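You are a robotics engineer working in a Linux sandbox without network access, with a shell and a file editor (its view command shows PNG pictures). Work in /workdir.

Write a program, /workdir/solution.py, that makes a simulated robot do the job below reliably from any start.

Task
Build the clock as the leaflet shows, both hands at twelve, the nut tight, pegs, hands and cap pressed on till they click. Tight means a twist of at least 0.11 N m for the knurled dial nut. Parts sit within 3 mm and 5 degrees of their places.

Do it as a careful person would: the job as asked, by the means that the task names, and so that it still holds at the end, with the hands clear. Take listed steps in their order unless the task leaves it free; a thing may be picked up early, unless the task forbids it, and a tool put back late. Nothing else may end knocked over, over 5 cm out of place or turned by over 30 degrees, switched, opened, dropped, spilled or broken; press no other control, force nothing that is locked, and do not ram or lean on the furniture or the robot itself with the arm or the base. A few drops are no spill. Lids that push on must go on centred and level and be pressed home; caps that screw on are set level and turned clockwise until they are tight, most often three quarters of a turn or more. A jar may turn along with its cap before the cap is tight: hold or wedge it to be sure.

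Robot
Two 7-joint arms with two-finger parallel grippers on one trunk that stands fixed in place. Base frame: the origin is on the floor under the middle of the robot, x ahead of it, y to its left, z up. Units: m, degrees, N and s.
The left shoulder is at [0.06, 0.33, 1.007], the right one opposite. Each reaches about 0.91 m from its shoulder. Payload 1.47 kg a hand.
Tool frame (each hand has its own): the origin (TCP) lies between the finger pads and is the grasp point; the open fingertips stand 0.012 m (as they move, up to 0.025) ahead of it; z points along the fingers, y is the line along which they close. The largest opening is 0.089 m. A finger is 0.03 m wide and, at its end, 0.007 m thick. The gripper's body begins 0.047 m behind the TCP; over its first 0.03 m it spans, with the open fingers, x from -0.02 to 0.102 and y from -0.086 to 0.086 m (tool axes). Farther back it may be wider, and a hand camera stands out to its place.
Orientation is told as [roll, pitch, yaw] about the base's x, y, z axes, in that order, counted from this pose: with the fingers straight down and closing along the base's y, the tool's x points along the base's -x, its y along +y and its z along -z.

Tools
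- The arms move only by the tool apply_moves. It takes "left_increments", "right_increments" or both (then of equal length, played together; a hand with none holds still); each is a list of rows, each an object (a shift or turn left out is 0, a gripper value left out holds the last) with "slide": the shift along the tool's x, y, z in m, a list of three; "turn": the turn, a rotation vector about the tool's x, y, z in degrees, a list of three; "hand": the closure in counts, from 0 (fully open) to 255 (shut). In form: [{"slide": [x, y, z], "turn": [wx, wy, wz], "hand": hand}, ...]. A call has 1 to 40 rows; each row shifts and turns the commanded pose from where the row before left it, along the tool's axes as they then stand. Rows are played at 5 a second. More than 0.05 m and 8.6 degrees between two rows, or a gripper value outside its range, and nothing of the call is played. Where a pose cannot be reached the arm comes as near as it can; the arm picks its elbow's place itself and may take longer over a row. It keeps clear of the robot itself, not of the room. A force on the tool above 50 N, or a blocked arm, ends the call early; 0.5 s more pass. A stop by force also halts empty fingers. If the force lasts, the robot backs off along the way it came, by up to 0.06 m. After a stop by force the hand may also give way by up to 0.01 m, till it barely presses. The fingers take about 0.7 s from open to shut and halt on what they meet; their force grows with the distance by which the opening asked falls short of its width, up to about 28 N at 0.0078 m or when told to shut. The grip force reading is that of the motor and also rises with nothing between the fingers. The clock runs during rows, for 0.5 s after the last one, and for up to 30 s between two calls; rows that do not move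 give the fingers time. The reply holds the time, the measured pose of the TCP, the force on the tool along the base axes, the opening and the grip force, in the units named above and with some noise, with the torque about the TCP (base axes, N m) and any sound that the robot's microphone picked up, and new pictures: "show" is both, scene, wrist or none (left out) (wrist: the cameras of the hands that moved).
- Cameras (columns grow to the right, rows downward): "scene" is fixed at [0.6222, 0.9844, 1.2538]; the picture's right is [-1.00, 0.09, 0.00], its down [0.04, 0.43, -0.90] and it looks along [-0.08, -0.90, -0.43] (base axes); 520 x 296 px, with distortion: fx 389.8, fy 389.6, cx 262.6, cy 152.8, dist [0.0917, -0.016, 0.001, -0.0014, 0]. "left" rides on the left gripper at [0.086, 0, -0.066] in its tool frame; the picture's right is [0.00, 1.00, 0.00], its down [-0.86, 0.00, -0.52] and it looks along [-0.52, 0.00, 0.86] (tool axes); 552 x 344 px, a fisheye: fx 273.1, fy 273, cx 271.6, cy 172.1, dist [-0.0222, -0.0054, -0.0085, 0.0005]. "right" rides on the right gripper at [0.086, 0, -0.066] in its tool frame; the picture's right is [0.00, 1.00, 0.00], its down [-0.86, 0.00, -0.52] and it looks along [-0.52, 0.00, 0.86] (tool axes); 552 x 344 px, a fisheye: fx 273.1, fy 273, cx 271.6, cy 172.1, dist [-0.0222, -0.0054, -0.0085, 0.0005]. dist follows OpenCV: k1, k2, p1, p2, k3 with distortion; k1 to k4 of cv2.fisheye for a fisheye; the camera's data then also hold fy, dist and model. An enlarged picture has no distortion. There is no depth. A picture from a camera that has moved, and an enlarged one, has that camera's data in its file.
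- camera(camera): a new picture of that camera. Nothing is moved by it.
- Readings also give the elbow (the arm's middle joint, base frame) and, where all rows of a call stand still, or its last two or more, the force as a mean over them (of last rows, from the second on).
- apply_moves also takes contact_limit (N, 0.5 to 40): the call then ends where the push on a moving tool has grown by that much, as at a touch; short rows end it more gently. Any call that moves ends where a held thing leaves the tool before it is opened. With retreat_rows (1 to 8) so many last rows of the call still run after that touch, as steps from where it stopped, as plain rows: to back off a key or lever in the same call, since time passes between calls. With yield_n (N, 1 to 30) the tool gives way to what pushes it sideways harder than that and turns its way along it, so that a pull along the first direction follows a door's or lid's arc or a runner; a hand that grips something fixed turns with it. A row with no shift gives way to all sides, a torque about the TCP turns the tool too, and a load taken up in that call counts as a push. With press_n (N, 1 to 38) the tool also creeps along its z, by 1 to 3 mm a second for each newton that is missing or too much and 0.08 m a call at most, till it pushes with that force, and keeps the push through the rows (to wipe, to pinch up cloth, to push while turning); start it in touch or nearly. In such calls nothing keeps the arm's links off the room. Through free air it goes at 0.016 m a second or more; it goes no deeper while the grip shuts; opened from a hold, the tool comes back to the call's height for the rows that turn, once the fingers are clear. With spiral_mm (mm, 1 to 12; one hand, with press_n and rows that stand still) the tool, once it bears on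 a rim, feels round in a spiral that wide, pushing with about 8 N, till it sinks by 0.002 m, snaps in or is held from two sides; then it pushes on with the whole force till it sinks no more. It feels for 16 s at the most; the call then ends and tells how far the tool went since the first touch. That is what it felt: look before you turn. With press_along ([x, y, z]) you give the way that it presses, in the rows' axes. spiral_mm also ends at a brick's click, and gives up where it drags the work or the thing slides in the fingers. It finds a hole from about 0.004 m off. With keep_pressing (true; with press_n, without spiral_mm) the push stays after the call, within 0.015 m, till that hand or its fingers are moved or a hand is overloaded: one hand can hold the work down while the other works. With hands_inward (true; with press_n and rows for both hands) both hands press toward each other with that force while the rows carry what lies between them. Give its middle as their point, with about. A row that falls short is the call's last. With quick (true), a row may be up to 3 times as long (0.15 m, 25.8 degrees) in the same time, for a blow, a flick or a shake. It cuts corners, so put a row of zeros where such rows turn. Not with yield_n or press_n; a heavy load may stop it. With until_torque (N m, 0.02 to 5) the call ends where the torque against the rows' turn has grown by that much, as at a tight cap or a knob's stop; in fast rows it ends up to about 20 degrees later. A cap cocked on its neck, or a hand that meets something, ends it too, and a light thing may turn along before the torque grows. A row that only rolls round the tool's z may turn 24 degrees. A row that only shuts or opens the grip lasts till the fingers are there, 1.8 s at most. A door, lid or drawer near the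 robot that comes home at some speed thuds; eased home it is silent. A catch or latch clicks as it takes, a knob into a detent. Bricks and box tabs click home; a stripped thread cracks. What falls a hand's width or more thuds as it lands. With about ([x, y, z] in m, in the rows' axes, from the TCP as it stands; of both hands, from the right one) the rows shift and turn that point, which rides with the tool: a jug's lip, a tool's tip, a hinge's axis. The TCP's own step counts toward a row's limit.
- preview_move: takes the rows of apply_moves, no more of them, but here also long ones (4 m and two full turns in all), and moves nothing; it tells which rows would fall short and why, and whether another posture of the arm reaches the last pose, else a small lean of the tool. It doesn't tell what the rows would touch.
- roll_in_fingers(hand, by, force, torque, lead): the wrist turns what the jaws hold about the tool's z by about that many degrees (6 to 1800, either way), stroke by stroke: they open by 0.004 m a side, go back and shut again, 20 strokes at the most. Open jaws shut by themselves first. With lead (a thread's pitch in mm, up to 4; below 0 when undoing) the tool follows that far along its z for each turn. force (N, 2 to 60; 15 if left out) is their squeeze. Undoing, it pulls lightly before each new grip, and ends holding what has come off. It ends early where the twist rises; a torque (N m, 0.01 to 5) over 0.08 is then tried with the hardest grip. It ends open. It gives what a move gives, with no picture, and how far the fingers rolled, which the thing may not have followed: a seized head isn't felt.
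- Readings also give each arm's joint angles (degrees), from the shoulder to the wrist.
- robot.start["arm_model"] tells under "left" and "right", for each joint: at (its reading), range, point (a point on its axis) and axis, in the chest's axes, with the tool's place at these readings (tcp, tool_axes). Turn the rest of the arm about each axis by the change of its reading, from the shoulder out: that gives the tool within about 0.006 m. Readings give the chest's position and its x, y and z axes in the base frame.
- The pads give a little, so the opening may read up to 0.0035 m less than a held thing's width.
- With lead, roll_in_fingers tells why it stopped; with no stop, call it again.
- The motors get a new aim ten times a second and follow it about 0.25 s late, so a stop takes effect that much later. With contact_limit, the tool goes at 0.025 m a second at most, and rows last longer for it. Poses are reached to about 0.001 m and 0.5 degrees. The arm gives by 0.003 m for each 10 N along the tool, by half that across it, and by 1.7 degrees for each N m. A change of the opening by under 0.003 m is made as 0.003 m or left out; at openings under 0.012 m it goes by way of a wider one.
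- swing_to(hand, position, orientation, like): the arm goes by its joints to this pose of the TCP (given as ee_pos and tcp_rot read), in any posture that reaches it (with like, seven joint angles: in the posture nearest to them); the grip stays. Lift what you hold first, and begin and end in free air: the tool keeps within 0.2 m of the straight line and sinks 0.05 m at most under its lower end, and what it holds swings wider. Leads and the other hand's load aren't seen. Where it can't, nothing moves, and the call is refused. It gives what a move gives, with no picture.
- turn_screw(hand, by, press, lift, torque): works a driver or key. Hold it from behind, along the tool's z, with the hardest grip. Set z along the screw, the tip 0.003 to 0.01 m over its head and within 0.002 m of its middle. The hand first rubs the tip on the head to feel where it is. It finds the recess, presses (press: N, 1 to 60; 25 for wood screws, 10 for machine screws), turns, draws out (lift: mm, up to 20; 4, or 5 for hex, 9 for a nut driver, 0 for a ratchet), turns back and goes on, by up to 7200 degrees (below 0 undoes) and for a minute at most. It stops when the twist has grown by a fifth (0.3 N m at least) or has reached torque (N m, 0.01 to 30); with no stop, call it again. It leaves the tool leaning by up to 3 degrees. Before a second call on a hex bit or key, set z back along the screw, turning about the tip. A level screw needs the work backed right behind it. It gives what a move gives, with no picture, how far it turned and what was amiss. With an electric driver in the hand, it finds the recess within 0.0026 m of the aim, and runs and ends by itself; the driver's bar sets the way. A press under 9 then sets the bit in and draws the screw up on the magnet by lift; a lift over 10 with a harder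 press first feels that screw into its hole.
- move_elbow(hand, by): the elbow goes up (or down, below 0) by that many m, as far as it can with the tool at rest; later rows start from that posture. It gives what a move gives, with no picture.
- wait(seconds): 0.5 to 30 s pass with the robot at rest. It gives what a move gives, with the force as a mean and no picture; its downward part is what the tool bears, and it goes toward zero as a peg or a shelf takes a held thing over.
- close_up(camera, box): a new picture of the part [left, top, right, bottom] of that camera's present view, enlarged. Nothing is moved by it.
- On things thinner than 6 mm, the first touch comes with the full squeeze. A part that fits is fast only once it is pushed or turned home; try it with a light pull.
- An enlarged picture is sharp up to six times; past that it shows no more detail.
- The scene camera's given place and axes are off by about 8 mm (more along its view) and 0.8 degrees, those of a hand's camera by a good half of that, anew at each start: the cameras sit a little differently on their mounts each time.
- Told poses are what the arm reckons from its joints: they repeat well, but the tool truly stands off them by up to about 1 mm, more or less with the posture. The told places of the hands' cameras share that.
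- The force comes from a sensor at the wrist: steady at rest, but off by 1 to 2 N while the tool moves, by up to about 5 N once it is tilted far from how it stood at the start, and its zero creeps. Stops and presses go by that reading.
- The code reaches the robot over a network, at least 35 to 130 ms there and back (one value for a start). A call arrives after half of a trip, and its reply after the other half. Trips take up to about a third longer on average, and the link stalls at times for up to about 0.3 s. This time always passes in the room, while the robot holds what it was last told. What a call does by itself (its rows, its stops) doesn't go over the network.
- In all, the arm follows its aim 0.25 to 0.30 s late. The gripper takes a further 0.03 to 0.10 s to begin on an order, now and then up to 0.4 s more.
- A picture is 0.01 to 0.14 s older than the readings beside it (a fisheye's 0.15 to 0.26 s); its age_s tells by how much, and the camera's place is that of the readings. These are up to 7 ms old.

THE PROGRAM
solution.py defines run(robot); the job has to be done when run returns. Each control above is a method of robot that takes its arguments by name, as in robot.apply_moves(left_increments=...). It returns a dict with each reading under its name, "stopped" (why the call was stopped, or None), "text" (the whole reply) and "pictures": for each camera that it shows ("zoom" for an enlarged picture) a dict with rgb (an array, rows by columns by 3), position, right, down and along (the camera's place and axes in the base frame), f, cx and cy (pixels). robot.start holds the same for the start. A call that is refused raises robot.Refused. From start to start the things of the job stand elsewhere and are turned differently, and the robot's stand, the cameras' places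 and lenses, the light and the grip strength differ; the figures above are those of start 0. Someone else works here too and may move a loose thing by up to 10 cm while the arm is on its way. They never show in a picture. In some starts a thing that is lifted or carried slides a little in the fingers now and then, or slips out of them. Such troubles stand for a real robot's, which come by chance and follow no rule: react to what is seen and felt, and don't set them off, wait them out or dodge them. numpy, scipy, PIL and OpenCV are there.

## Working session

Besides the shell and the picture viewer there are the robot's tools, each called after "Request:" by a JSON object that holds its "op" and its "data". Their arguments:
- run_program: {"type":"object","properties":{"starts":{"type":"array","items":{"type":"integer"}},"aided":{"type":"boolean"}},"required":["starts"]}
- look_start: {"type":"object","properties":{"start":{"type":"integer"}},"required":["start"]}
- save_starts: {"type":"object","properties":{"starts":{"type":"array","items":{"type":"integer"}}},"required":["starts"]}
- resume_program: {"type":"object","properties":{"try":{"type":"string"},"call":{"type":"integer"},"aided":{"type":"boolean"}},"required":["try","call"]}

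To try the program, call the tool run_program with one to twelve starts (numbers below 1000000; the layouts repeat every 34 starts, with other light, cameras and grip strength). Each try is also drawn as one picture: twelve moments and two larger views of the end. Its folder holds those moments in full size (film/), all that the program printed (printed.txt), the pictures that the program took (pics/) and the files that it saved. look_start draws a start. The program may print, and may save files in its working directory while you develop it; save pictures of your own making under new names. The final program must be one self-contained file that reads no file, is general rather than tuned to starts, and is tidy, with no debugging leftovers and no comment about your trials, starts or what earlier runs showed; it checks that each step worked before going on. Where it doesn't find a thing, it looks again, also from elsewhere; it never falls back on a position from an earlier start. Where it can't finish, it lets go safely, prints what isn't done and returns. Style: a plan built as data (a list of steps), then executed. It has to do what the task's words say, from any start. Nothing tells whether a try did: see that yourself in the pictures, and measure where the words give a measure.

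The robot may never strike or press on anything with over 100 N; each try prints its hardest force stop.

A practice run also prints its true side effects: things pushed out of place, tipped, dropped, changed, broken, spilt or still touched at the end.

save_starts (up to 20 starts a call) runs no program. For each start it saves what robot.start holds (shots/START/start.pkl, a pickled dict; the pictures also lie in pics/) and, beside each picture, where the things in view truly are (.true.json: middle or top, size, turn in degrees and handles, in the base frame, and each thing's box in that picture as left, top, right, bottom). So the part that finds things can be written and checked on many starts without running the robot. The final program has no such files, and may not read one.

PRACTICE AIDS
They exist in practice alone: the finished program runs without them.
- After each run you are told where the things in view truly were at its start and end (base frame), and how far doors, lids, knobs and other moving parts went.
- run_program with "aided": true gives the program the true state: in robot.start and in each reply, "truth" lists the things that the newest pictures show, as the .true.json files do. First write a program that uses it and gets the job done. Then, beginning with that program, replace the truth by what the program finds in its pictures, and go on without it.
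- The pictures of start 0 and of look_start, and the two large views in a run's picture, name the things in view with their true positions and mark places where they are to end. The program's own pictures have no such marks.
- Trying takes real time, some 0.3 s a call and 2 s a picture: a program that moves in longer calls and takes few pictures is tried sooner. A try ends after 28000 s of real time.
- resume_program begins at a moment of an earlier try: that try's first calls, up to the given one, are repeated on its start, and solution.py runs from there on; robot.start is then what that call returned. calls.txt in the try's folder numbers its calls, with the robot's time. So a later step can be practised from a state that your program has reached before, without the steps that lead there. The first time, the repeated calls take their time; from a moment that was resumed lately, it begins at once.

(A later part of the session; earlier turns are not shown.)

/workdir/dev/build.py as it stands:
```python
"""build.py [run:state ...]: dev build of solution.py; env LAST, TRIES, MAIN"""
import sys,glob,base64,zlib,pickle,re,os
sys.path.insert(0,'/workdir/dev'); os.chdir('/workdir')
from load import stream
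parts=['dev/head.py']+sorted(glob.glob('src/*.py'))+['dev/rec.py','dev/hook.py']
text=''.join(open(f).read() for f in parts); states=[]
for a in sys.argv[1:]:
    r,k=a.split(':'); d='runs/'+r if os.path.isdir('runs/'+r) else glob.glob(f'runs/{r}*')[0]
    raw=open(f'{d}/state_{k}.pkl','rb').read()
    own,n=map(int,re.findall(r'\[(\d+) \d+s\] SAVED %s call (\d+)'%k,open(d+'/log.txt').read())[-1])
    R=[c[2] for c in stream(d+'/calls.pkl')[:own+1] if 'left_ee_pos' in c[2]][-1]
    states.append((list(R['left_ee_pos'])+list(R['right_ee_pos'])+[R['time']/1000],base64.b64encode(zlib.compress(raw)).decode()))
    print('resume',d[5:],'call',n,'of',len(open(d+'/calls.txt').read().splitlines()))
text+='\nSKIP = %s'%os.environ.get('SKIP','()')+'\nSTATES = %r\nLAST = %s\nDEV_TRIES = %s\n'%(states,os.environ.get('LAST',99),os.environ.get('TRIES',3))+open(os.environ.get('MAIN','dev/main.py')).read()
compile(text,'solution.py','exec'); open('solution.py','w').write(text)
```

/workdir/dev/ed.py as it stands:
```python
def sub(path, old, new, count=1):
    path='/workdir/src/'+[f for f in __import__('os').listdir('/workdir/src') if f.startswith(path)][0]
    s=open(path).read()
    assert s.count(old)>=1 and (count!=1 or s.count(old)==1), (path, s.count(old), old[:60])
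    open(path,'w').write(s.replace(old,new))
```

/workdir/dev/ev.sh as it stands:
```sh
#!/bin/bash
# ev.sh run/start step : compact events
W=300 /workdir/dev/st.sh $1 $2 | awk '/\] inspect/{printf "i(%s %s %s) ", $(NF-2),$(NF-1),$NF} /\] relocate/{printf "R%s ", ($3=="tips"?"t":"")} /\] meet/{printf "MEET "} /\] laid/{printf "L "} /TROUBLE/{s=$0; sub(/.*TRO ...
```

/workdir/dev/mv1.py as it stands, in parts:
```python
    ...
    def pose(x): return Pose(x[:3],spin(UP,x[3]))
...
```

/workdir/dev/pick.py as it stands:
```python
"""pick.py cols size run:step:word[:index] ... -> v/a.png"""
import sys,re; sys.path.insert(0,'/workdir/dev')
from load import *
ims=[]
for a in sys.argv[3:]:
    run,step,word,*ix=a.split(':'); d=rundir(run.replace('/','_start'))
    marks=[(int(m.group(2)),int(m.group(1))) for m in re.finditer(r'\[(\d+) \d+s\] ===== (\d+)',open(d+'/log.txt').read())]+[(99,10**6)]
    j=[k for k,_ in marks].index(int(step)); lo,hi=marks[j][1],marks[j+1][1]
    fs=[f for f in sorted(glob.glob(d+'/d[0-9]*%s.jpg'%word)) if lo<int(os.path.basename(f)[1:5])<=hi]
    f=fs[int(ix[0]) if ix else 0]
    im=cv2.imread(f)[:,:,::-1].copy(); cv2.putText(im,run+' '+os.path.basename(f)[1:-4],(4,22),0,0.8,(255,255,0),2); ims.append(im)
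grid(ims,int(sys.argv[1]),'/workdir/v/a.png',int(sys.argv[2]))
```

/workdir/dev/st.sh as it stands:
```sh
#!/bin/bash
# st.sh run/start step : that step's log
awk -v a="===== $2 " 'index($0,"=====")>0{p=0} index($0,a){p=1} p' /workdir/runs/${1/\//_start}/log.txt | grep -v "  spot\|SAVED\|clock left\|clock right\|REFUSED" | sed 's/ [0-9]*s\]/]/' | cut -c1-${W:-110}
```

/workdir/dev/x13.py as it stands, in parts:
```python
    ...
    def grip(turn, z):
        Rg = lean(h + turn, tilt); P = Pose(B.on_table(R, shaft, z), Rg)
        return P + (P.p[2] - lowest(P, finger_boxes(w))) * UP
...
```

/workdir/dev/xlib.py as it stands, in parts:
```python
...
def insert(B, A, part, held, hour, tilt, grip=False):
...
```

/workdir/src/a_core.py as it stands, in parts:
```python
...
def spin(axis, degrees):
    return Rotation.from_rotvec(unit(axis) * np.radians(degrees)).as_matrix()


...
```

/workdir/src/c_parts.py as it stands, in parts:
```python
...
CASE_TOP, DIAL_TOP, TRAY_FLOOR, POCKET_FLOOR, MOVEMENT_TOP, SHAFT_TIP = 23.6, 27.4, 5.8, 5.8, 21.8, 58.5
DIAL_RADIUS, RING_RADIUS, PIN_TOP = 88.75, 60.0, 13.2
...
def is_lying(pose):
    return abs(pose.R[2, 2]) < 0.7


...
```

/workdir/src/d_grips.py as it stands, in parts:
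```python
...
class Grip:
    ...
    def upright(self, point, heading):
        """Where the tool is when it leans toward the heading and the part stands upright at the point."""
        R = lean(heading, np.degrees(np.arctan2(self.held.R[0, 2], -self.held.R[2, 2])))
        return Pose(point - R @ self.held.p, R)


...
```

View /workdir/v/a.png

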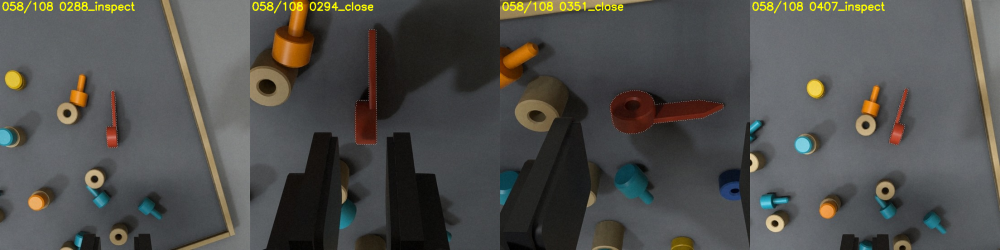

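```bash
cd /workdir && python - <<'E'
import sys; sys.path.insert(0,'dev')
from ed import sub
sub('e','''        """Puts what the arm holds on the roomiest place, tipped ahead by so many degrees.

        A part that stands on edge and is held by its faces is leant sideways, so that it falls upright.
        """''','''        """Puts what the arm holds on the roomiest place, tipped by so many degrees."""''')
sub('e','''        roll = spin([1, 0, 0], -40 * round(grip.held.R[1, 2]) * bool(part.tipping(grip.source)))
''','')
sub('e','tilt) @ roll @ grip.held.R)','tilt) @ grip.held.R)')
sub('c','return 60 if is_lying(pose) else 76 if pose.R[2, 2] < 0 else 0','return 60 if is_lying(pose) else 0')
sub('c','''    side, rests = "left", (PIN_TOP, TRAY_FLOOR, 0.0)

    def tipping(self, pose):
        return 0
''','''    side, rests = "left", (PIN_TOP, TRAY_FLOOR, 0.0)
''')
sub('c','''    name, radius, height = "cap", 6.0, 9.0
''','''    name, radius, height = "cap", 6.0, 9.0

    def tipping(self, pose):
        return 76 if pose.R[2, 2] < -0.7 else super().tipping(pose)
''')
E
(echo "DROPS={3:1,4:2,18:2,19:2,20:2,21:1,22:1}; SEED=3"; cat dev/x19.py) > /tmp/m.py; MAIN=/tmp/m.py TRIES=6 SKIP="range(6,18)" python dev/build.py
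```

```text
(no output)
```

Request:
{"op": "run_program", "data": {"starts": [112,113,114,115,116,117,118,119]}}

```text
start 112: the program ran to its end; ended at 3711 s after 2757 calls; force stops 0; side effects: ck button is still touched; picture: runs/059_start112/film.png
truly, at the start (base frame, m): clock case middle [0.746, -0.105, 0.756], turned -89.0 degrees; clock movement middle [0.618, 0.176, 0.772], turned -82.0 degrees; printed clock dial middle [0.745, 0.272, 0.781], turned -82.0 degrees; rubber washer middle [0.595, 0.26, 0.755], turned -82.0 degrees; brass washer middle [0.585, 0.332, 0.755], turned -82.0 degrees; teal hour peg middle [0.605, -0.337, 0.752], turned -8.0 degrees; teal hour peg middle [0.61, -0.378, 0.751], turned 22.0 degrees; orange hour peg middle [0.663, -0.331, 0.751], turned -51.0 degrees; teal hour peg middle [0.685, -0.247, 0.758], turned -88.0 degrees; teal hour peg middle [0.61, -0.256, 0.751], turned -29.0 degrees; orange hour peg middle [0.727, -0.226, 0.751], turned 35.0 degrees; teal hour peg middle [0.663, -0.274, 0.751], turned 29.0 degrees; teal hour peg middle [0.655, -0.422, 0.751], turned -81.0 degrees; orange hour peg middle [0.729, -0.385, 0.751], turned -22.0 degrees; teal hour peg middle [0.71, -0.296, 0.751], turned -85.0 degrees; teal hour peg middle [0.756, -0.322, 0.751], turned -81.0 degrees
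truly, at the end (base frame, m): clock case middle [0.747, -0.098, 0.756], turned -79.0 degrees; clock movement middle [0.734, -0.101, 0.774], turned -79.0 degrees; printed clock dial middle [0.729, -0.103, 0.766], turned -79.0 degrees; rubber washer middle [0.75, -0.102, 0.763], turned -83.0 degrees; brass washer middle [0.728, -0.102, 0.768], turned 29.0 degrees; teal hour peg middle [0.605, -0.337, 0.752], turned 1.0 degrees; teal hour peg middle [0.61, -0.378, 0.751], turned 22.0 degrees; orange hour peg middle [0.663, -0.331, 0.751], turned -51.0 degrees; teal hour peg middle [0.685, -0.247, 0.758], turned -88.0 degrees; teal hour peg middle [0.61, -0.256, 0.751], turned -29.0 degrees; orange hour peg middle [0.727, -0.226, 0.751], turned 35.0 degrees; teal hour peg middle [0.663, -0.274, 0.751], turned 29.0 degrees; teal hour peg middle [0.655, -0.422, 0.751], turned -81.0 degrees; orange hour peg middle [0.729, -0.385, 0.751], turned -22.0 degrees; teal hour peg middle [0.71, -0.296, 0.751], turned -85.0 degrees; teal hour peg middle [0.756, -0.322, 0.751], turned -81.0 degrees
  trouble: stopped in row 4 (left hand): the held thing left the tool; the commanded pose is now the measured one
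  trouble: rubber missed
  trouble: the rubber washer is not in the fingers
  trouble: no rubber washer is found
  trouble: the fingers hold more than the rubber washer
  trouble: the fingers hold more than the rubber washer
  trouble: the part does not sit in its place
  trouble: no rubber washer is found
FAILED 4 put the rubber washer on the shaft
  trouble: stopped in row 4 (left hand): the held thing left the tool; the commanded pose is now the measured one
  trouble: stopped in row 3 (right hand): the held thing left the tool; the commanded pose is now the measured one
  trouble: the fingers hold more than the brass washer
  trouble: the nut does not get tight
  trouble: the nut does not get tight
  trouble: the hour hand does not point at twelve
  trouble: the hour hand does not point at twelve
  trouble: the hour hand does not point at twelve
  trouble: the hour hand does not point at twelve
  trouble: the hour hand does not point at twelve
  trouble: the hour hand does not point at twelve
FAILED 20 press the hour hand on at twelve
  trouble: the cap has moved
  trouble: there is no free place for the cap
  trouble: there is no free place for the cap
  trouble: there is no free place for the cap
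  trouble: there is no free place for the cap
  trouble: there is no free place for the cap
  trouble: there is no free place for the cap
FAILED 22 press the cap on

start 113: the program ran to its end; ended at 1605 s after 1185 calls; force stops 0; side effects: none; picture: runs/059_start113/film.png
truly, at the start (base frame, m): clock case middle [0.701, 0.008, 0.754], turned -87.0 degrees; clock movement middle [0.563, 0.239, 0.771], turned -85.0 degrees; printed clock dial middle [0.704, 0.333, 0.781], turned -85.0 degrees; rubber washer middle [0.544, 0.331, 0.753], turned -85.0 degrees; brass washer middle [0.538, 0.407, 0.753], turned -85.0 degrees; teal hour peg middle [0.541, -0.273, 0.75], turned 146.0 degrees; teal hour peg middle [0.567, -0.334, 0.757], turned -87.0 degrees; orange hour peg middle [0.621, -0.28, 0.757], turned -87.0 degrees; teal hour peg middle [0.599, -0.121, 0.743], turned 114.0 degrees; teal hour peg middle [0.488, -0.191, 0.743], turned 68.0 degrees; orange hour peg middle [0.651, -0.156, 0.75], turned 35.0 degrees; teal hour peg middle [0.616, -0.215, 0.75], turned 15.0 degrees; teal hour peg middle [0.604, -0.336, 0.75], turned -100.0 degrees; orange hour peg middle [0.727, -0.344, 0.75], turned 14.0 degrees; teal hour peg middle [0.675, -0.226, 0.757], turned -87.0 degrees; teal hour peg middle [0.654, -0.296, 0.75], turned -2.0 degrees
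truly, at the end (base frame, m): clock case middle [0.701, 0.009, 0.754], turned -88.0 degrees; clock movement middle [0.687, 0.008, 0.773], turned -88.0 degrees; printed clock dial middle [0.68, 0.008, 0.764], turned -88.0 degrees; rubber washer middle [0.681, 0.008, 0.761], turned -133.0 degrees; brass washer middle [0.68, 0.008, 0.767], turned 49.0 degrees; teal hour peg middle [0.541, -0.273, 0.75], turned 129.0 degrees; teal hour peg middle [0.567, -0.334, 0.757], turned -87.0 degrees; orange hour peg middle [0.621, -0.28, 0.757], turned -87.0 degrees; teal hour peg middle [0.599, -0.121, 0.743], turned 114.0 degrees; teal hour peg middle [0.488, -0.191, 0.743], turned 68.0 degrees; orange hour peg middle [0.651, -0.156, 0.75], turned 88.0 degrees; teal hour peg middle [0.617, -0.214, 0.75], turned 63.0 degrees; teal hour peg middle [0.604, -0.336, 0.75], turned 153.0 degrees; orange hour peg middle [0.727, -0.344, 0.75], turned -111.0 degrees; teal hour peg middle [0.675, -0.226, 0.757], turned -87.0 degrees; teal hour peg middle [0.654, -0.296, 0.75], turned -132.0 degrees
  trouble: the fingers hold more than the rubber washer
  trouble: the brass washer is not in the fingers
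  trouble: the brass washer is not in the fingers
  trouble: the brass washer is not in the fingers

start 114: the program ran to its end; ended at 2042 s after 1552 calls; force stops 0; side effects: none; picture: runs/059_start114/film.png
truly, at the start (base frame, m): clock case middle [0.672, -0.043, 0.748], turned -96.0 degrees; clock movement middle [0.582, 0.201, 0.764], turned -88.0 degrees; printed clock dial middle [0.716, 0.281, 0.772], turned -88.0 degrees; rubber washer middle [0.569, 0.286, 0.747], turned -88.0 degrees; brass washer middle [0.566, 0.357, 0.747], turned -88.0 degrees; teal hour peg middle [0.547, -0.309, 0.75], turned -90.0 degrees; teal hour peg middle [0.516, -0.339, 0.748], turned -81.0 degrees; orange hour peg middle [0.575, -0.295, 0.743], turned -130.0 degrees; teal hour peg middle [0.576, -0.165, 0.738], turned -1.0 degrees; teal hour peg middle [0.535, -0.221, 0.743], turned 174.0 degrees; orange hour peg middle [0.652, -0.214, 0.75], turned -90.0 degrees; teal hour peg middle [0.579, -0.237, 0.743], turned -154.0 degrees; teal hour peg middle [0.579, -0.339, 0.743], turned -71.0 degrees; orange hour peg middle [0.651, -0.356, 0.75], turned -90.0 degrees; teal hour peg middle [0.651, -0.262, 0.75], turned -90.0 degrees; teal hour peg middle [0.651, -0.309, 0.75], turned -90.0 degrees
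truly, at the end (base frame, m): clock case middle [0.672, -0.043, 0.748], turned -96.0 degrees; clock movement middle [0.659, -0.043, 0.765], turned -96.0 degrees; printed clock dial middle [0.653, -0.043, 0.757], turned -95.0 degrees; rubber washer middle [0.654, -0.042, 0.754], turned 157.0 degrees; brass washer middle [0.653, -0.043, 0.76], turned -140.0 degrees; teal hour peg middle [0.548, -0.309, 0.75], turned -90.0 degrees; teal hour peg middle [0.516, -0.339, 0.748], turned -92.0 degrees; orange hour peg middle [0.731, -0.29, 0.748], turned -10.0 degrees; teal hour peg middle [0.576, -0.165, 0.738], turned -1.0 degrees; teal hour peg middle [0.536, -0.221, 0.744], turned 173.0 degrees; orange hour peg middle [0.652, -0.214, 0.75], turned -90.0 degrees; teal hour peg middle [0.58, -0.237, 0.744], turned -154.0 degrees; teal hour peg middle [0.579, -0.339, 0.744], turned -72.0 degrees; orange hour peg middle [0.652, -0.356, 0.75], turned -90.0 degrees; teal hour peg middle [0.652, -0.262, 0.75], turned -90.0 degrees; teal hour peg middle [0.652, -0.309, 0.75], turned -90.0 degrees
  trouble: rubber missed
  trouble: stopped in row 4 (left hand): the held thing left the tool; the commanded pose is now the measured one
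  trouble: the part does not sit in its place
  trouble: stopped in row 4 (left hand): the held thing left the tool; the commanded pose is now the measured one
  trouble: the part does not sit in its place
  trouble: the brass washer is not in the fingers
  trouble: stopped in row 2 (left hand): the held thing left the tool; the commanded pose is now the measured one
  trouble: the brass washer is not in the fingers
  trouble: the brass washer is not in the fingers

start 115: the program ran to its end; ended at 1546 s after 1117 calls; force stops 0; side effects: none; picture: runs/059_start115/film.png
truly, at the start (base frame, m): clock case middle [0.674, -0.027, 0.751], turned -88.0 degrees; clock movement middle [0.5, 0.211, 0.767], turned -84.0 degrees; printed clock dial middle [0.631, 0.303, 0.776], turned -84.0 degrees; rubber washer middle [0.48, 0.297, 0.75], turned -84.0 degrees; brass washer middle [0.473, 0.369, 0.75], turned -84.0 degrees; teal hour peg middle [0.54, -0.342, 0.748], turned 16.0 degrees; teal hour peg middle [0.586, -0.405, 0.747], turned 21.0 degrees; orange hour peg middle [0.596, -0.33, 0.747], turned -72.0 degrees; teal hour peg middle [0.587, -0.161, 0.741], turned -102.0 degrees; teal hour peg middle [0.537, -0.174, 0.741], turned 33.0 degrees; orange hour peg middle [0.646, -0.196, 0.747], turned -10.0 degrees; teal hour peg middle [0.603, -0.254, 0.747], turned 71.0 degrees; teal hour peg middle [0.615, -0.386, 0.747], turned -16.0 degrees; orange hour peg middle [0.681, -0.358, 0.754], turned -82.0 degrees; teal hour peg middle [0.699, -0.281, 0.747], turned 115.0 degrees; teal hour peg middle [0.686, -0.332, 0.747], turned 31.0 degrees
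truly, at the end (base frame, m): clock case middle [0.676, -0.027, 0.751], turned -87.0 degrees; clock movement middle [0.663, -0.027, 0.769], turned -88.0 degrees; printed clock dial middle [0.657, -0.028, 0.761], turned -86.0 degrees; rubber washer middle [0.657, -0.027, 0.758], turned -134.0 degrees; brass washer middle [0.657, -0.028, 0.764], turned 149.0 degrees; teal hour peg middle [0.54, -0.342, 0.748], turned 14.0 degrees; teal hour peg middle [0.588, -0.405, 0.747], turned 0.0 degrees; orange hour peg middle [0.598, -0.332, 0.747], turned -44.0 degrees; teal hour peg middle [0.587, -0.161, 0.741], turned -102.0 degrees; teal hour peg middle [0.537, -0.174, 0.741], turned 33.0 degrees; orange hour peg middle [0.647, -0.198, 0.747], turned -35.0 degrees; teal hour peg middle [0.601, -0.254, 0.747], turned -178.0 degrees; teal hour peg middle [0.617, -0.386, 0.747], turned 3.0 degrees; orange hour peg middle [0.681, -0.358, 0.754], turned -82.0 degrees; teal hour peg middle [0.7, -0.279, 0.747], turned 69.0 degrees; teal hour peg middle [0.688, -0.331, 0.747], turned 11.0 degrees
  trouble: stopped in row 4 (right hand): the held thing left the tool; the commanded pose is now the measured one
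  trouble: the nut is not in the fingers
  trouble: stopped (right hand): the held thing left the tool; the commanded pose is now the measured one

start 116: the program ran to its end; ended at 2775 s after 2016 calls; force stops 0; side effects: ck rubber on the floor; picture: runs/059_start116/film.png
truly, at the start (base frame, m): clock case middle [0.67, -0.062, 0.747], turned -89.0 degrees; clock movement middle [0.573, 0.189, 0.765], turned -156.0 degrees; printed clock dial middle [0.721, 0.286, 0.772], turned -89.0 degrees; rubber washer middle [0.574, 0.294, 0.746], turned -89.0 degrees; brass washer middle [0.573, 0.365, 0.746], turned -89.0 degrees; teal hour peg middle [0.504, -0.315, 0.743], turned 37.0 degrees; teal hour peg middle [0.514, -0.38, 0.743], turned -1.0 degrees; orange hour peg middle [0.556, -0.331, 0.743], turned 7.0 degrees; teal hour peg middle [0.537, -0.162, 0.737], turned -157.0 degrees; teal hour peg middle [0.474, -0.225, 0.737], turned -167.0 degrees; orange hour peg middle [0.605, -0.184, 0.747], turned -132.0 degrees; teal hour peg middle [0.558, -0.28, 0.743], turned 110.0 degrees; teal hour peg middle [0.569, -0.357, 0.749], turned -94.0 degrees; orange hour peg middle [0.622, -0.393, 0.743], turned 88.0 degrees; teal hour peg middle [0.648, -0.287, 0.743], turned -19.0 degrees; teal hour peg middle [0.624, -0.314, 0.749], turned -94.0 degrees
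truly, at the end (base frame, m): clock case middle [0.671, -0.06, 0.747], turned -88.0 degrees; clock movement middle [0.658, -0.061, 0.766], turned -88.0 degrees; printed clock dial middle [0.652, -0.062, 0.757], turned -87.0 degrees; rubber washer middle [1.284, 1.655, -0.008], turned -7.0 degrees; brass washer middle [0.651, -0.061, 0.759], turned 107.0 degrees; teal hour peg middle [0.504, -0.315, 0.743], turned 37.0 degrees; teal hour peg middle [0.514, -0.38, 0.743], turned -1.0 degrees; orange hour peg middle [0.556, -0.331, 0.743], turned 8.0 degrees; teal hour peg middle [0.537, -0.162, 0.737], turned -157.0 degrees; teal hour peg middle [0.474, -0.225, 0.737], turned -167.0 degrees; orange hour peg middle [0.605, -0.184, 0.748], turned -143.0 degrees; teal hour peg middle [0.558, -0.28, 0.743], turned 110.0 degrees; teal hour peg middle [0.569, -0.357, 0.749], turned -94.0 degrees; orange hour peg middle [0.622, -0.393, 0.743], turned 88.0 degrees; teal hour peg middle [0.648, -0.287, 0.743], turned -19.0 degrees; teal hour peg middle [0.624, -0.314, 0.749], turned -94.0 degrees
  trouble: the fingers hold more than the rubber washer
  trouble: the rubber washer is not in the fingers
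  trouble: no rubber washer is found
  trouble: stopped (left hand): the held thing left the tool; the commanded pose is now the measured one
  trouble: no rubber washer is found
  trouble: no rubber washer is found
FAILED 4 put the rubber washer on the shaft
  trouble: the hour hand is not in the fingers

start 117: the program ran to its end; ended at 1716 s after 1198 calls; force stops 0; side effects: none; picture: runs/059_start117/film.png
truly, at the start (base frame, m): clock case middle [0.721, -0.071, 0.747], turned -92.0 degrees; clock movement middle [0.618, 0.189, 0.763], turned -80.0 degrees; printed clock dial middle [0.737, 0.284, 0.771], turned -80.0 degrees; rubber washer middle [0.594, 0.269, 0.746], turned -80.0 degrees; brass washer middle [0.582, 0.338, 0.746], turned -80.0 degrees; teal hour peg middle [0.561, -0.339, 0.743], turned -49.0 degrees; teal hour peg middle [0.567, -0.428, 0.743], turned 179.0 degrees; orange hour peg middle [0.628, -0.345, 0.75], turned -92.0 degrees; teal hour peg middle [0.557, -0.191, 0.738], turned 36.0 degrees; teal hour peg middle [0.599, -0.225, 0.743], turned 85.0 degrees; orange hour peg middle [0.652, -0.24, 0.743], turned 152.0 degrees; teal hour peg middle [0.629, -0.299, 0.75], turned -92.0 degrees; teal hour peg middle [0.617, -0.387, 0.743], turned -4.0 degrees; orange hour peg middle [0.677, -0.393, 0.75], turned -92.0 degrees; teal hour peg middle [0.678, -0.347, 0.75], turned -92.0 degrees; orange hour peg middle [0.598, -0.299, 0.743], turned -89.0 degrees
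truly, at the end (base frame, m): clock case middle [0.719, -0.07, 0.747], turned -91.0 degrees; clock movement middle [0.707, -0.07, 0.764], turned -91.0 degrees; printed clock dial middle [0.701, -0.07, 0.757], turned -90.0 degrees; rubber washer middle [0.701, -0.069, 0.754], turned -25.0 degrees; brass washer middle [0.7, -0.07, 0.759], turned -98.0 degrees; teal hour peg middle [0.561, -0.339, 0.743], turned -49.0 degrees; teal hour peg middle [0.567, -0.428, 0.743], turned 179.0 degrees; orange hour peg middle [0.628, -0.345, 0.75], turned -92.0 degrees; teal hour peg middle [0.557, -0.191, 0.738], turned 36.0 degrees; teal hour peg middle [0.599, -0.225, 0.743], turned 85.0 degrees; orange hour peg middle [0.652, -0.24, 0.743], turned 152.0 degrees; teal hour peg middle [0.629, -0.299, 0.75], turned -92.0 degrees; teal hour peg middle [0.617, -0.387, 0.743], turned -4.0 degrees; orange hour peg middle [0.677, -0.393, 0.75], turned -92.0 degrees; teal hour peg middle [0.68, -0.301, 0.75], turned -92.0 degrees; teal hour peg middle [0.678, -0.347, 0.75], turned -92.0 degrees
  trouble: stopped in row 4 (left hand): the held thing left the tool; the commanded pose is now the measured one
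  trouble: stopped in row 2 (left hand): the held thing left the tool; the commanded pose is now the measured one
  trouble: stopped in row 4 (left hand): the held thing left the tool; the commanded pose is now the measured one
  trouble: the part does not sit in its place

start 118: the program ran to its end; ended at 2958 s after 2243 calls; force stops 0; side effects: none; picture: runs/059_start118/film.png
truly, at the start (base frame, m): clock case middle [0.652, -0.013, 0.766], turned -95.0 degrees; clock movement middle [0.57, 0.253, 0.783], turned -101.0 degrees; printed clock dial middle [0.731, 0.305, 0.792], turned -101.0 degrees; rubber washer middle [0.577, 0.346, 0.765], turned -101.0 degrees; brass washer middle [0.592, 0.422, 0.764], turned -101.0 degrees; teal hour peg middle [0.521, -0.307, 0.761], turned 45.0 degrees; teal hour peg middle [0.532, -0.35, 0.761], turned -18.0 degrees; orange hour peg middle [0.577, -0.303, 0.761], turned 17.0 degrees; teal hour peg middle [0.595, -0.145, 0.762], turned -117.0 degrees; teal hour peg middle [0.531, -0.173, 0.768], turned -95.0 degrees; orange hour peg middle [0.662, -0.185, 0.761], turned -42.0 degrees; teal hour peg middle [0.583, -0.228, 0.768], turned -95.0 degrees; teal hour peg middle [0.566, -0.342, 0.761], turned -95.0 degrees; orange hour peg middle [0.617, -0.333, 0.761], turned 144.0 degrees; teal hour peg middle [0.62, -0.231, 0.761], turned 46.0 degrees; teal hour peg middle [0.616, -0.274, 0.761], turned -39.0 degrees
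truly, at the end (base frame, m): clock case middle [0.654, -0.012, 0.766], turned -95.0 degrees; clock movement middle [0.64, -0.011, 0.786], turned -95.0 degrees; printed clock dial middle [0.633, -0.011, 0.776], turned -95.0 degrees; rubber washer middle [0.544, 0.472, 0.755], turned -132.0 degrees; brass washer middle [0.633, -0.011, 0.779], turned -124.0 degrees; teal hour peg middle [0.521, -0.307, 0.761], turned 45.0 degrees; teal hour peg middle [0.532, -0.35, 0.761], turned -18.0 degrees; orange hour peg middle [0.577, -0.303, 0.761], turned 17.0 degrees; teal hour peg middle [0.596, -0.145, 0.762], turned -116.0 degrees; teal hour peg middle [0.531, -0.173, 0.768], turned -95.0 degrees; orange hour peg middle [0.662, -0.185, 0.761], turned -43.0 degrees; teal hour peg middle [0.583, -0.228, 0.768], turned -95.0 degrees; teal hour peg middle [0.566, -0.342, 0.761], turned -95.0 degrees; orange hour peg middle [0.617, -0.333, 0.761], turned 144.0 degrees; teal hour peg middle [0.62, -0.231, 0.761], turned 46.0 degrees; teal hour peg middle [0.616, -0.274, 0.761], turned -39.0 degrees
  trouble: stopped in row 5 (left hand): the held thing left the tool; the commanded pose is now the measured one
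  trouble: the part does not sit in its place
  trouble: no rubber washer is found
  trouble: no rubber washer is found
  trouble: no rubber washer is found
  trouble: no rubber washer is found
FAILED 4 put the rubber washer on the shaft
  trouble: the brass washer is not in the fingers
  trouble: the hour hand has moved

start 119: the program ran to its end; ended at 2498 s after 1848 calls; force stops 0; side effects: ck rubber on the floor; picture: runs/059_start119/film.png
truly, at the start (base frame, m): clock case middle [0.666, -0.025, 0.753], turned -89.0 degrees; clock movement middle [0.556, 0.261, 0.77], turned -96.0 degrees; printed clock dial middle [0.713, 0.329, 0.78], turned -96.0 degrees; rubber washer middle [0.554, 0.355, 0.752], turned -96.0 degrees; brass washer middle [0.562, 0.432, 0.752], turned -96.0 degrees; teal hour peg middle [0.501, -0.261, 0.756], turned -98.0 degrees; teal hour peg middle [0.494, -0.312, 0.756], turned -98.0 degrees; orange hour peg middle [0.533, -0.289, 0.748], turned -3.0 degrees; teal hour peg middle [0.615, -0.147, 0.748], turned -80.0 degrees; teal hour peg middle [0.524, -0.135, 0.748], turned -104.0 degrees; orange hour peg middle [0.628, -0.174, 0.756], turned -98.0 degrees; teal hour peg middle [0.542, -0.221, 0.748], turned -85.0 degrees; teal hour peg middle [0.56, -0.336, 0.748], turned -81.0 degrees; orange hour peg middle [0.606, -0.328, 0.756], turned -98.0 degrees; teal hour peg middle [0.621, -0.225, 0.756], turned -98.0 degrees; teal hour peg middle [0.614, -0.276, 0.756], turned -98.0 degrees
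truly, at the end (base frame, m): clock case middle [0.666, -0.024, 0.753], turned -89.0 degrees; clock movement middle [0.651, -0.024, 0.774], turned -89.0 degrees; printed clock dial middle [0.645, -0.025, 0.763], turned -89.0 degrees; rubber washer middle [0.44, 0.534, -0.003], turned -151.0 degrees; brass washer middle [0.644, -0.024, 0.766], turned -148.0 degrees; teal hour peg middle [0.501, -0.261, 0.756], turned -98.0 degrees; teal hour peg middle [0.494, -0.312, 0.756], turned -98.0 degrees; orange hour peg middle [0.533, -0.289, 0.748], turned -3.0 degrees; teal hour peg middle [0.615, -0.147, 0.748], turned -80.0 degrees; teal hour peg middle [0.524, -0.135, 0.748], turned -104.0 degrees; orange hour peg middle [0.628, -0.174, 0.756], turned -98.0 degrees; teal hour peg middle [0.542, -0.221, 0.748], turned -85.0 degrees; teal hour peg middle [0.56, -0.336, 0.748], turned -81.0 degrees; orange hour peg middle [0.606, -0.328, 0.756], turned -98.0 degrees; teal hour peg middle [0.621, -0.225, 0.756], turned -98.0 degrees; teal hour peg middle [0.614, -0.276, 0.756], turned -98.0 degrees
  trouble: the fingers hold more than the rubber washer
  trouble: the rubber washer is not in the fingers
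  trouble: no rubber washer is found
  trouble: no rubber washer is found
  trouble: no rubber washer is found
  trouble: no rubber washer is found
FAILED take 4 1
```

```bash
cd /workdir && for s in 112 113 114 115 116 117 118 119; do echo "== $s"; W=200 dev/st.sh 059/$s 4 | awk '/\] inspect/{if($(NF-1)>0.5) printf "i(z%s t%s %s %s) ", $7,$(NF-2),$(NF-1),$NF} /\] relocate/{printf "R "} /\] picked/{printf "pk(%s w%s F%s sq%s) ", $5,$7,$(NF-1),$NF} /\] weight/{printf "wt%s ", $NF} /\] laid/{printf "L "} /rubber held/{printf "held%s ", $NF} /\] feel/{printf "feel "} /TROUBLE/{s=$0; sub(/.*TROUBLE /,"",s); printf "%s <%s>\n   ", $1, substr(s,1,26)} END{print ""}' | head -9 | cut -c1-170; done
```

```text
== 112
i(z753.1], t0 0.87 13.5) pk(0.0] w21.3 F-0.1] sq1.0) wt-0.3] held24.4 [183] <DROPPED>
   i(z745.0], t0 1.0 25.6) pk(1.6] w23.9 F0.7] sq10.9) [206] <stopped in row 4 (left han>
   held1.0 [215] <rubber missed>
   i(z744.8], t0 1.0 25.5) pk(2.2] w24.3 F0.7] sq13.6) wt0.4] held10.9 [244] <DROPPED>
   i(z745.1], t1 0.91 25.4) pk(1.6] w18.4 F0.7] sq0.6) [269] <the rubber washer is not i>
   [539] <no rubber washer is found>
   i(z739.2], t0 1.0 38.4) pk(1.9] w21.7 F3.5] sq2.8) wt2.5] [646] <the fingers hold more than>
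   i(z739.0], t1 1.0 38.2) pk(1.9] w21.7 F4.4] sq1.7) wt2.2] [682] <the fingers hold more than>
   i(z738.9], t0 1.0 38.2) pk(2.1] w20.7 F1.3] sq1.3) wt1.1] feel [734] <the part does not sit in i>
== 113
i(z752.3], t1 0.91 22.1) pk(-0.2] w22.8 F0.2] sq0.5) wt0.2] held25.5 [174] <DROPPED>
   i(z743.4], t0 1.0 36.4) pk(1.3] w20.5 F2.4] sq2.6) wt0.5] held8.9 [206] <DROPPED>
   i(z743.6], t0 0.93 37.0) pk(1.2] w21.2 F3.1] sq0.2) wt2.1] [232] <the fingers hold more than>
   i(z743.4], t0 1.0 36.7) pk(1.2] w21.6 F1.5] sq0.5) wt0.3] feel 
== 114
i(z744.2], t1 0.91 10.9) pk(-0.5] w22.3 F0.1] sq0.0) wt0.1] held28.5 [261] <DROPPED>
   i(z736.5], t0 1.0 21.5) pk(3.5] w20.9 F2.7] sq1.6) wt0.6] held0.3 [290] <rubber missed>
   i(z736.2], t1 1.0 21.6) pk(2.4] w20.3 F1.2] sq0.6) wt0.7] held15.0 [322] <DROPPED>
   i(z736.2], t0 1.0 23.7) pk(5.0] w22.0 F3.9] sq6.0) [359] <stopped in row 4 (left han>
   feel [386] <the part does not sit in i>
   i(z736.9], t1 1.0 23.5) pk(4.1] w21.2 F4.1] sq4.8) [413] <stopped in row 4 (left han>
   feel [436] <the part does not sit in i>
   i(z736.4], t1 1.0 23.6) pk(2.4] w24.1 F0.5] sq13.8) wt0.9] feel 
== 115
i(z748.8], t0 0.97 18.4) pk(0.1] w24.1 F0.3] sq4.6) wt0.2] held22.7 [174] <DROPPED>
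   i(z739.9], t1 1.0 28.0) pk(2.4] w24.4 F1.7] sq8.1) wt0.7] held30.5 [206] <DROPPED>
   i(z740.4], t0 0.99 29.0) pk(1.8] w21.2 F1.4] sq1.1) wt0.7] feel 
== 116
i(z744.1], t1 0.89 16.3) pk(0.3] w22.0 F0.8] sq0.5) wt] held27.6 [176] <DROPPED>
   i(z735.9], t0 1.0 26.5) pk(2.4] w18.9 F0.7] sq0.9) wt0.5] held17.7 [208] <DROPPED>
   i(z735.8], t0 1.0 26.7) pk(2.2] w18.9 F6.2] sq0.1) wt2.4] [234] <the fingers hold more than>
   i(z736.3], t1 0.96 26.6) pk(2.0] w17.0 F0.8] sq0.7) [264] <the rubber washer is not i>
   [472] <no rubber washer is found>
   [606] <stopped (left hand): the h>
   [789] <no rubber washer is found>
   [970] <no rubber washer is found>
   
== 117
i(z745.3], t1 0.88 12.6) [176] <stopped in row 4 (left han>
   i(z746.7], t53 0.92 28.7) R pk(0.1] w24.0 F0.2] sq16.5) wt] L L L L i(z737.1], t1 1.0 24.3) pk(2.2] w23.6 F-0.1] sq15.8) wt0.5] held17.4 [288] <DROPPED>
   i(z737.2], t1 1.0 24.1) pk(2.1] w23.6 F-0.1] sq16.6) wt0.4] held17.4 [320] <DROPPED>
   i(z737.1], t1 0.95 26.0) [357] <stopped in row 2 (left han>
   i(z736.9], t2 0.91 26.2) pk(4.5] w21.2 F] sq4.2) [388] <stopped in row 4 (left han>
   feel [415] <the part does not sit in i>
   i(z737.1], t1 1.0 25.8) pk(2.2] w23.2 F] sq13.8) wt0.6] feel 
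== 118
i(z763.8], t1 0.9 17.1) pk(0.0] w24.0 F0.1] sq1.0) wt0.1] held27.9 [178] <DROPPED>
   i(z755.4], t0 1.0 28.8) pk(0.9] w20.8 F2.8] sq1.8) wt0.4] held12.0 [211] <DROPPED>
   i(z755.0], t1 0.97 32.7) pk(4.2] w22.1 F5.7] sq3.8) [236] <stopped in row 5 (left han>
   feel [265] <the part does not sit in i>
   i(z754.8], t32 0.83 36.2) i(z754.9], t32 0.87 35.2) i(z754.7], t32 0.88 34.6) i(z754.5], t32 0.85 34.7) i(z754.9], t32 0.85 35.0) [503] <no rubber washer is found>
   i(z754.8], t32 0.86 34.8) i(z754.7], t32 0.84 35.5) i(z754.8], t32 0.87 34.5) i(z754.7], t33 0.88 35.6) i(z754.8], t32 0.86 35.1) [766] <no rubber washer is found>
   i(z754.7], t32 0.88 34.3) i(z754.8], t32 0.82 36.3) i(z754.9], t32 0.87 34.7) i(z754.7], t32 0.86 35.3) i(z754.8], t32 0.86 35.5) [1018] <no rubber washer is found>
   i(z754.2], t32 0.86 35.3) i(z754.7], t32 0.87 34.7) i(z754.7], t32 0.87 34.5) i(z754.8], t32 0.86 35.0) i(z754.5], t32 0.88 35.9) [1269] <no rubber washer is found>
   
== 119
i(z750.6], t2 0.87 12.4) pk(0.0] w24.4 F-0.4] sq1.2) wt] held29.2 [181] <DROPPED>
   i(z741.7], t1 1.0 25.4) pk(1.3] w22.0 F2.9] sq0.3) wt2.3] [209] <the fingers hold more than>
   i(z741.1], t1 1.0 25.1) pk(2.2] w20.0 F-0.6] sq1.6) [232] <the rubber washer is not i>
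   [447] <no rubber washer is found>
   [635] <no rubber washer is found>
   [850] <no rubber washer is found>
   [1043] <no rubber washer is found>
   
```

```bash
cd /workdir && for s in 112 114 115 116 117; do echo "== $s"; for k in 18 19 20 22; do echo -n "$k: "; W=150 dev/ev.sh 059/$s $k 6 | tr '\n' ' ' | sed 's/  */ /g; s/\[[0-9]*\] //g; s/the brass washer is //g; s/stopped in row . (left hand): the held t/left/g; s/i(\([0-9]*\) [0-9.]* [-0-9.]*)/i\1/g' | cut -c1-260; echo; done; done
```

```text
== 112
18: i0 <DROPPED> i1 <DROPPED> i0 <left> sits(0.0 -1.1) i0 <stopped in row 3 (right hand): the held > sits(0.0 -1.4) i1 <the fingers hold more than the brass was> sits(0.0 -1.3) i1 sits(1.0 6.9) 

19: i1 <DROPPED> i1 <DROPPED> i1 sits(1.0 12.6) <the nut does not get tight> sits(0.8 10.5) <the nut does not get tight> sits(0.81 9.5) 

20: i1 <DROPPED> i0 <DROPPED> i0 press:True sits(1.0 65.7) <the hour hand does not point at twelve> sits(0.99 65.5) <the hour hand does not point at twelve> sits(1.0 65.9) <the hour hand does not point at twelve> sits(0.99 65.6) <the hour hand does not point at tw

22: i1 <DROPPED> i91 R <the cap has moved> sits(0.74 -14.6) i180 R <there is no free place for the cap> sits(0.76 -14.7) <there is no free place for the cap> sits(0.75 -14.6) <there is no free place for the cap> sits(0.74 -14.6) <there is no free place for the cap

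== 114
18: i1 <DROPPED> i0 <not in the fingers> i1 <DROPPED> i0 <left> sits(0.0 -1.5) i0 <not in the fingers> sits(0.0 -1.4) i0 <not in the fingers> 

19: i89 i92 i91 i89 i94 i90 i2 <DROPPED> i1 <DROPPED> i3 sits(0.99 8.8) 

20: i1 <DROPPED> i0 <DROPPED> i2 press:True sits(0.95 55.2) 

22: i1 i92 R L i90 Rt L L L L i91 i1 <DROPPED> i1 press:True sits(1.0 13.1) 

== 115
18: i0 <DROPPED> i0 <DROPPED> i1 sits(1.0 11.0) 

19: i0 <DROPPED> i1 <DROPPED> i2 <stopped in row 4 (right hand): the held > sits(1.0 7.5) <the nut is not in the fingers> i2 sits(1.0 10.6) 

20: i1 <DROPPED> i0 <DROPPED> i0 press:True sits(0.86 50.3) 

22: i1 <DROPPED> i1 press:True sits(1.0 13.3) 

== 116
18: i0 <DROPPED> i0 <DROPPED> i0 sits(1.0 13.3) 

19: i1 <DROPPED> i1 <DROPPED> i1 sits(1.0 14.9) 

20: i0 <DROPPED> i180 R MEET L i1 <the hour hand is not in the fingers> i1 <DROPPED> i89 i1 press:True sits(0.82 35.1) 

22: i1 <DROPPED> i2 press:True sits(1.0 22.8) 

== 117
18: i1 <DROPPED> i0 <DROPPED> i1 sits(1.0 7.1) 

19: i2 <DROPPED> i2 <DROPPED> i2 sits(1.0 1.3) 

20: i1 <DROPPED> i1 <DROPPED> i1 press:True sits(0.98 48.4) 

22: i1 <DROPPED> i1 press:True sits(1.0 3.3) 
```

```bash
cd /workdir && awk '/===== 19/{p=1} /===== 21/{p=0} p' runs/059_start112/log.txt | grep -v "spot\|SAVED\|weight\|close\|inspect" | sed 's/ [0-9]*s\]/]/' | awk '/stroke/{n++; if(n>7&&n<70||n>74&&n<80) next} {print}' | grep -v "twists" | cut -c1-120 | head -60; grep "twists" runs/059_start112/log.txt | cut -c1-110 | awk 'NR<4||NR%8==0'; W=170 dev/st.sh 059/112 22 | sed -n '6,18p'
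```

```text
[1261] ===== 19 screw the nut tight cpu 55
[1293] picked [-0.1, 0.3, -0.2] w 20.3 [-1.4 -1.6  1.5] 27.3
[1298] TROUBLE DROPPED
[1322] picked [0.0, -0.4, 0.0] w 19.6 [-1.8 -1.4  0.8] 28.1
[1327] TROUBLE DROPPED
[1350] picked [0.1, -0.2, 0.3] w 20.3 [-2.1 -1.5  0.3] 28.0
[1356] shaft [0.6, -0.7, 0.0] 1.0
[1357] in hand [-0.1, 0.1, 0.0] [ 0.   2.5 -0.3] 0.72
[1361] feel [0.0, 0.0, 0.0] [0.2, 0.4, 4.3] through 5.6
[1367] clock right [0.2, -0.1, 0.0] 0.93
[1368] sits ([0.7, -0.3, -0.1], [0.0, 0.0, 0.1]) 1.0 12.6
[1370] clock right [-0.2, 0.2, 0.0] 0.93
[1374] face -1.5
[1379] stroke 6 False False [ 0.11 -0.02  0.02] [0.6, 0.2, -1.0]
[1387] stroke 6 False False [ 0.1  -0.11  0.02] [1.5, -1.1, -0.6]
[1395] stroke 6 False False [ 0.08 -0.02  0.01] [1.0, -0.8, -1.2]
[1403] stroke 6 False False [ 0.08 -0.13  0.02] [1.0, 0.1, -0.2]
[1410] stroke 6 False False [0.06 0.   0.02] [1.2, -0.7, -0.5]
[1418] stroke 6 False False [ 0.08 -0.02  0.01] [0.6, 0.2, -0.8]
[1426] stroke 6 False False [ 0.08 -0.11  0.03] [1.5, -0.5, -0.7]
[1728] TROUBLE the nut does not get tight
[1736] clock right [0.4, 0.4, 0.0] 1.43
[1737] sits ([0.0, 0.1, 0.5], [0.0, -0.0, 0.7]) 0.8 10.5
[1739] clock right [0.0, 0.0, 0.0] 1.41
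[1743] face -1.7
[2188] stroke 6 False False [ 0.02 -0.1  -0.04] [0.9, 0.9, -0.2]
[2196] stroke 6 True False [ 0.08 -0.13 -0.09] [0.2, 0.0, 0.2]
[2212] stroke 6 False False [ 0.07 -0.06  0.04] [0.1, 0.9, -0.5]
[2215] TROUBLE the nut does not get tight
[2223] clock right [1.0, 1.6, 0.0] 5.37
[2224] sits ([-0.2, 0.0, 0.4], [0.0, -0.0, 0.5]) 0.81 9.5
[2226] clock right [0.0, 0.2, 0.0] 5.37
[2230] face -1.6
[2234] stroke 6 True False [ 0.07 -0.15 -0.08] [0.0, 0.4, 0.2]
[2252] stroke 6 False False [ 0.13 -0.08  0.01] [0.5, 1.3, -1.1]
[2327] stroke 6 False False [ 0.11 -0.06  0.04] [0.1, 0.9, -0.3]
[2335] stroke 6 True False [ 0.11 -0.19 -0.08] [0.5, -0.1, -0.1]
[2353] stroke 6 False False [ 0.07 -0.07  0.04] [0.3, 0.9, -0.7]
[2361] stroke 6 True False [ 0.06 -0.13 -0.07] [0.4, 0.7, -0.2]
[2386] stroke 6 False True [ 0.15 -0.09  0.13] [-0.1, 0.7, -0.7]
[2389] ===== 20 press the hour hand on at twelve cpu 66
[2411] picked [-0.6, 0.2, 0.0] w 16.3 [-1.9 -1.1  1.2] 27.8
[2416] TROUBLE DROPPED
[2441] picked [-0.7, 0.0, -0.1] w 16.3 [-2.1 -1.3  1.3] 28.1
[2446] TROUBLE DROPPED
[2469] picked [-0.3, 0.1, 0.0] w 16.3 [-1.9 -1.1  1.6] 27.7
[2475] shaft [1.3, 1.5, 0.0] 0.69
[2476] in hand [0.1, -0.1, 0.1] [-0.   0.9 -0. ] 0.93
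[2482] feel [0.0, 0.0, 0.0] [0.0, -0.3, 1.7] through 5.6
[2483] in hand [0.1, 0.2, 0.1] [-0.1  0.8  7.6] 0.98
[2483] askew -7.7
[2486] press 0:-0 1:0.3 4:1.2 [-0.4, 0.1, -1.2] True
[2493] clock right [0.6, 0.3, 0.0] 11.45
[2494] sits ([0.7, 0.6, -1.8], [-0.0, -0.0, -5.9]) 1.0 65.7
[2494] TROUBLE the hour hand does not point at twelve
[2500] clock right [-0.1, -0.2, 0.0] 11.43
[2501] sits ([0.6, 0.5, 0.4], [-0.0, 0.0, -5.8]) 0.99 65.5
[2501] TROUBLE the hour hand does not point at twelve
[2507] clock right [0.1, 0.2, 0.0] 11.43
[2508] sits ([0.7, 0.5, -1.8], [-0.0, -0.0, -5.9]) 1.0 65.9
[1552 2224s] twists [0.03 0.04 0.05 0.06 0.06]
[1576 2255s] twists [0.05 0.04 0.07 0.06 0.03]
[1601 2285s] twists [0.05 0.06 0.06 0.02 0.04]
[1725 2436s] twists [0.04 0.04 0.01 0.05 0.01]
[1943 2703s] twists [0.04 0.04 0.03 0.01 0.05]
[2161 2969s] twists [0.08 0.06 0.09 0.09 0.06 0.09 0.09 0.08 0.07 0.09 0.08 0.1  0.07 0.05]
[2386 3249s] twists [0.05 0.04 0.05 0.07 0.09 0.11 0.11 0.14 0.13 0.14 0.15 0.14 0.13 0.14]
[2630]   cap hole -0.18
[2630] inspect cap ([861.8, -381.0, 745.1], [0.5, 0.6, 0.7]) tilt 1 0.94 17.1
[2633]   cap hole -0.00
[2633] close [0.4, -0.2, 0.0] 0.72 w 12.3 cost 0.00 ([-14.5, 0.0, 26.7], [-171.0, 6.3, -50.1])
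[2638] picked [-0.2, 0.8, 0.3] w 12.3 [-1.9 -1.1  1.4] 27.7
[2639] weight [0.  0.1 0.3]
[2643] TROUBLE DROPPED
[2660]   cap hole -0.01
[2660]   cap hole -0.01
[2660]   cap hole -0.00
[2660]   cap hole -0.00
[2660] inspect cap ([860.7, -342.7, 749.9], [-89.3, -55.2, -87.8]) tilt 91 0.52 17.7
[2660] relocate  gap 9.8
```

```bash
cd /workdir && for d in runs/04[346]_* runs/05[349]_*; do awk -v d=${d#runs/} '/===== 19/{p=1} /===== 20/{p=2} /===== 21/{p=0} p==1&&/\] feel/{f=$(NF-2)} p==1&&/\] stroke/{n++} p==1&&/\] clock/{h=$NF} p==2&&/\] clock/&&!g{g=1;h2=$NF} END{if(n) printf "%s f%s n%d d%.1f | ", substr(d,10), substr(f,1,length(f)-1), n, h2-h}' $d/log.txt; done; echo; W=170 dev/st.sh 059/112 22 | grep -v "cap hole" | sed -n '8,16p'; python dev/pick.py 4 250 059/112:19:sits:0 059/112:19:sits:1 059/112:19:sits:2 059/112:20:shaft
```

```text
12 f2.8 n21 d-0.3 | 17 f2.3 n21 d0.2 | 8 f1.6 n20 d-0.5 | 13 f1.3 n20 d-0.1 | 3 f2.9 n22 d0.9 | 6 f2.4 n17 d-0.2 | 34 f2.6 n21 d0.0 | 35 f0.9 n23 d1.8 | 36 f1.5 n17 d-0.8 | 38 f3.0 n28 d-0.6 | 39 f2.5 n21 d-0.3 | 44 f3.9 n22 d0.0 | 48 f3.5 n20 d-0.5 | 74 f1.7 n17 d0.0 | 75 f1.5 n19 d0.1 | 76 f2.3 n20 d0.2 | 77 f3.4 n23 d-0.6 | 78 f4.1 n32 d-0.3 | 79 f1.3 n17 d-0.4 | 80 f4.2 n21 d-0.1 | 81 f1.7 n20 d2.9 | 82 f3.1 n20 d-0.2 | 83 f1.6 n25 d-1.3 | 84 f1.6 n19 d0.0 | 85 f1.6 n19 d0.1 | 102 f3.3 n34 d0.2 | 103 f1.5 n25 d0.0 | 104 f1.8 n19 d0.1 | 105 f4.2 n22 d0.3 | 106 f5.1 n25 d-0.9 | 107 f2.5 n35 d-0.4 | 86 f2.6 n22 d-0.1 | 87 f5.1 n20 d-0.3 | 112 f4.3 n84 d6.1 | 113 f1.6 n17 d0.2 | 114 f3.6 n21 d1.0 | 115 f2.8 n22 d1.0 | 116 f3.5 n36 d1.6 | 117 f1.5 n21 d1.4 | 118 f2.2 n29 d-0.1 | 119 f6.0 n27 d-0.0 | 
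[2660] relocate  gap 9.8
[2666] close [0.1, -0.2, 0.0] 0.29 w 9.2 cost 1.08 ([-11.4, 4.6, 21.3], [84.5, 34.5, -36.0])
[2666] TROUBLE the cap has moved
[2675] sits ([-1.0, 0.0, 9.0], [0.0, -0.0, -0.0]) 0.74 -14.6
[2686] inspect cap ([862.8, -339.0, 754.8], [-179.8, -1.3, 0.7]) tilt 180 0.94 15.9
[2686] relocate  gap 9.0
[2692] close [0.0, 0.0, 0.0] 0.84 w 12.2 cost 0.75 ([-9.5, 0.0, 18.8], [0.2, -27.4, 0.0])
[2697] picked [-0.2, 0.2, 0.4] w 12.3 [-1.6 -0.9  1.2] 28.6
[2698] weight [0.3 0.1 0.5]
```

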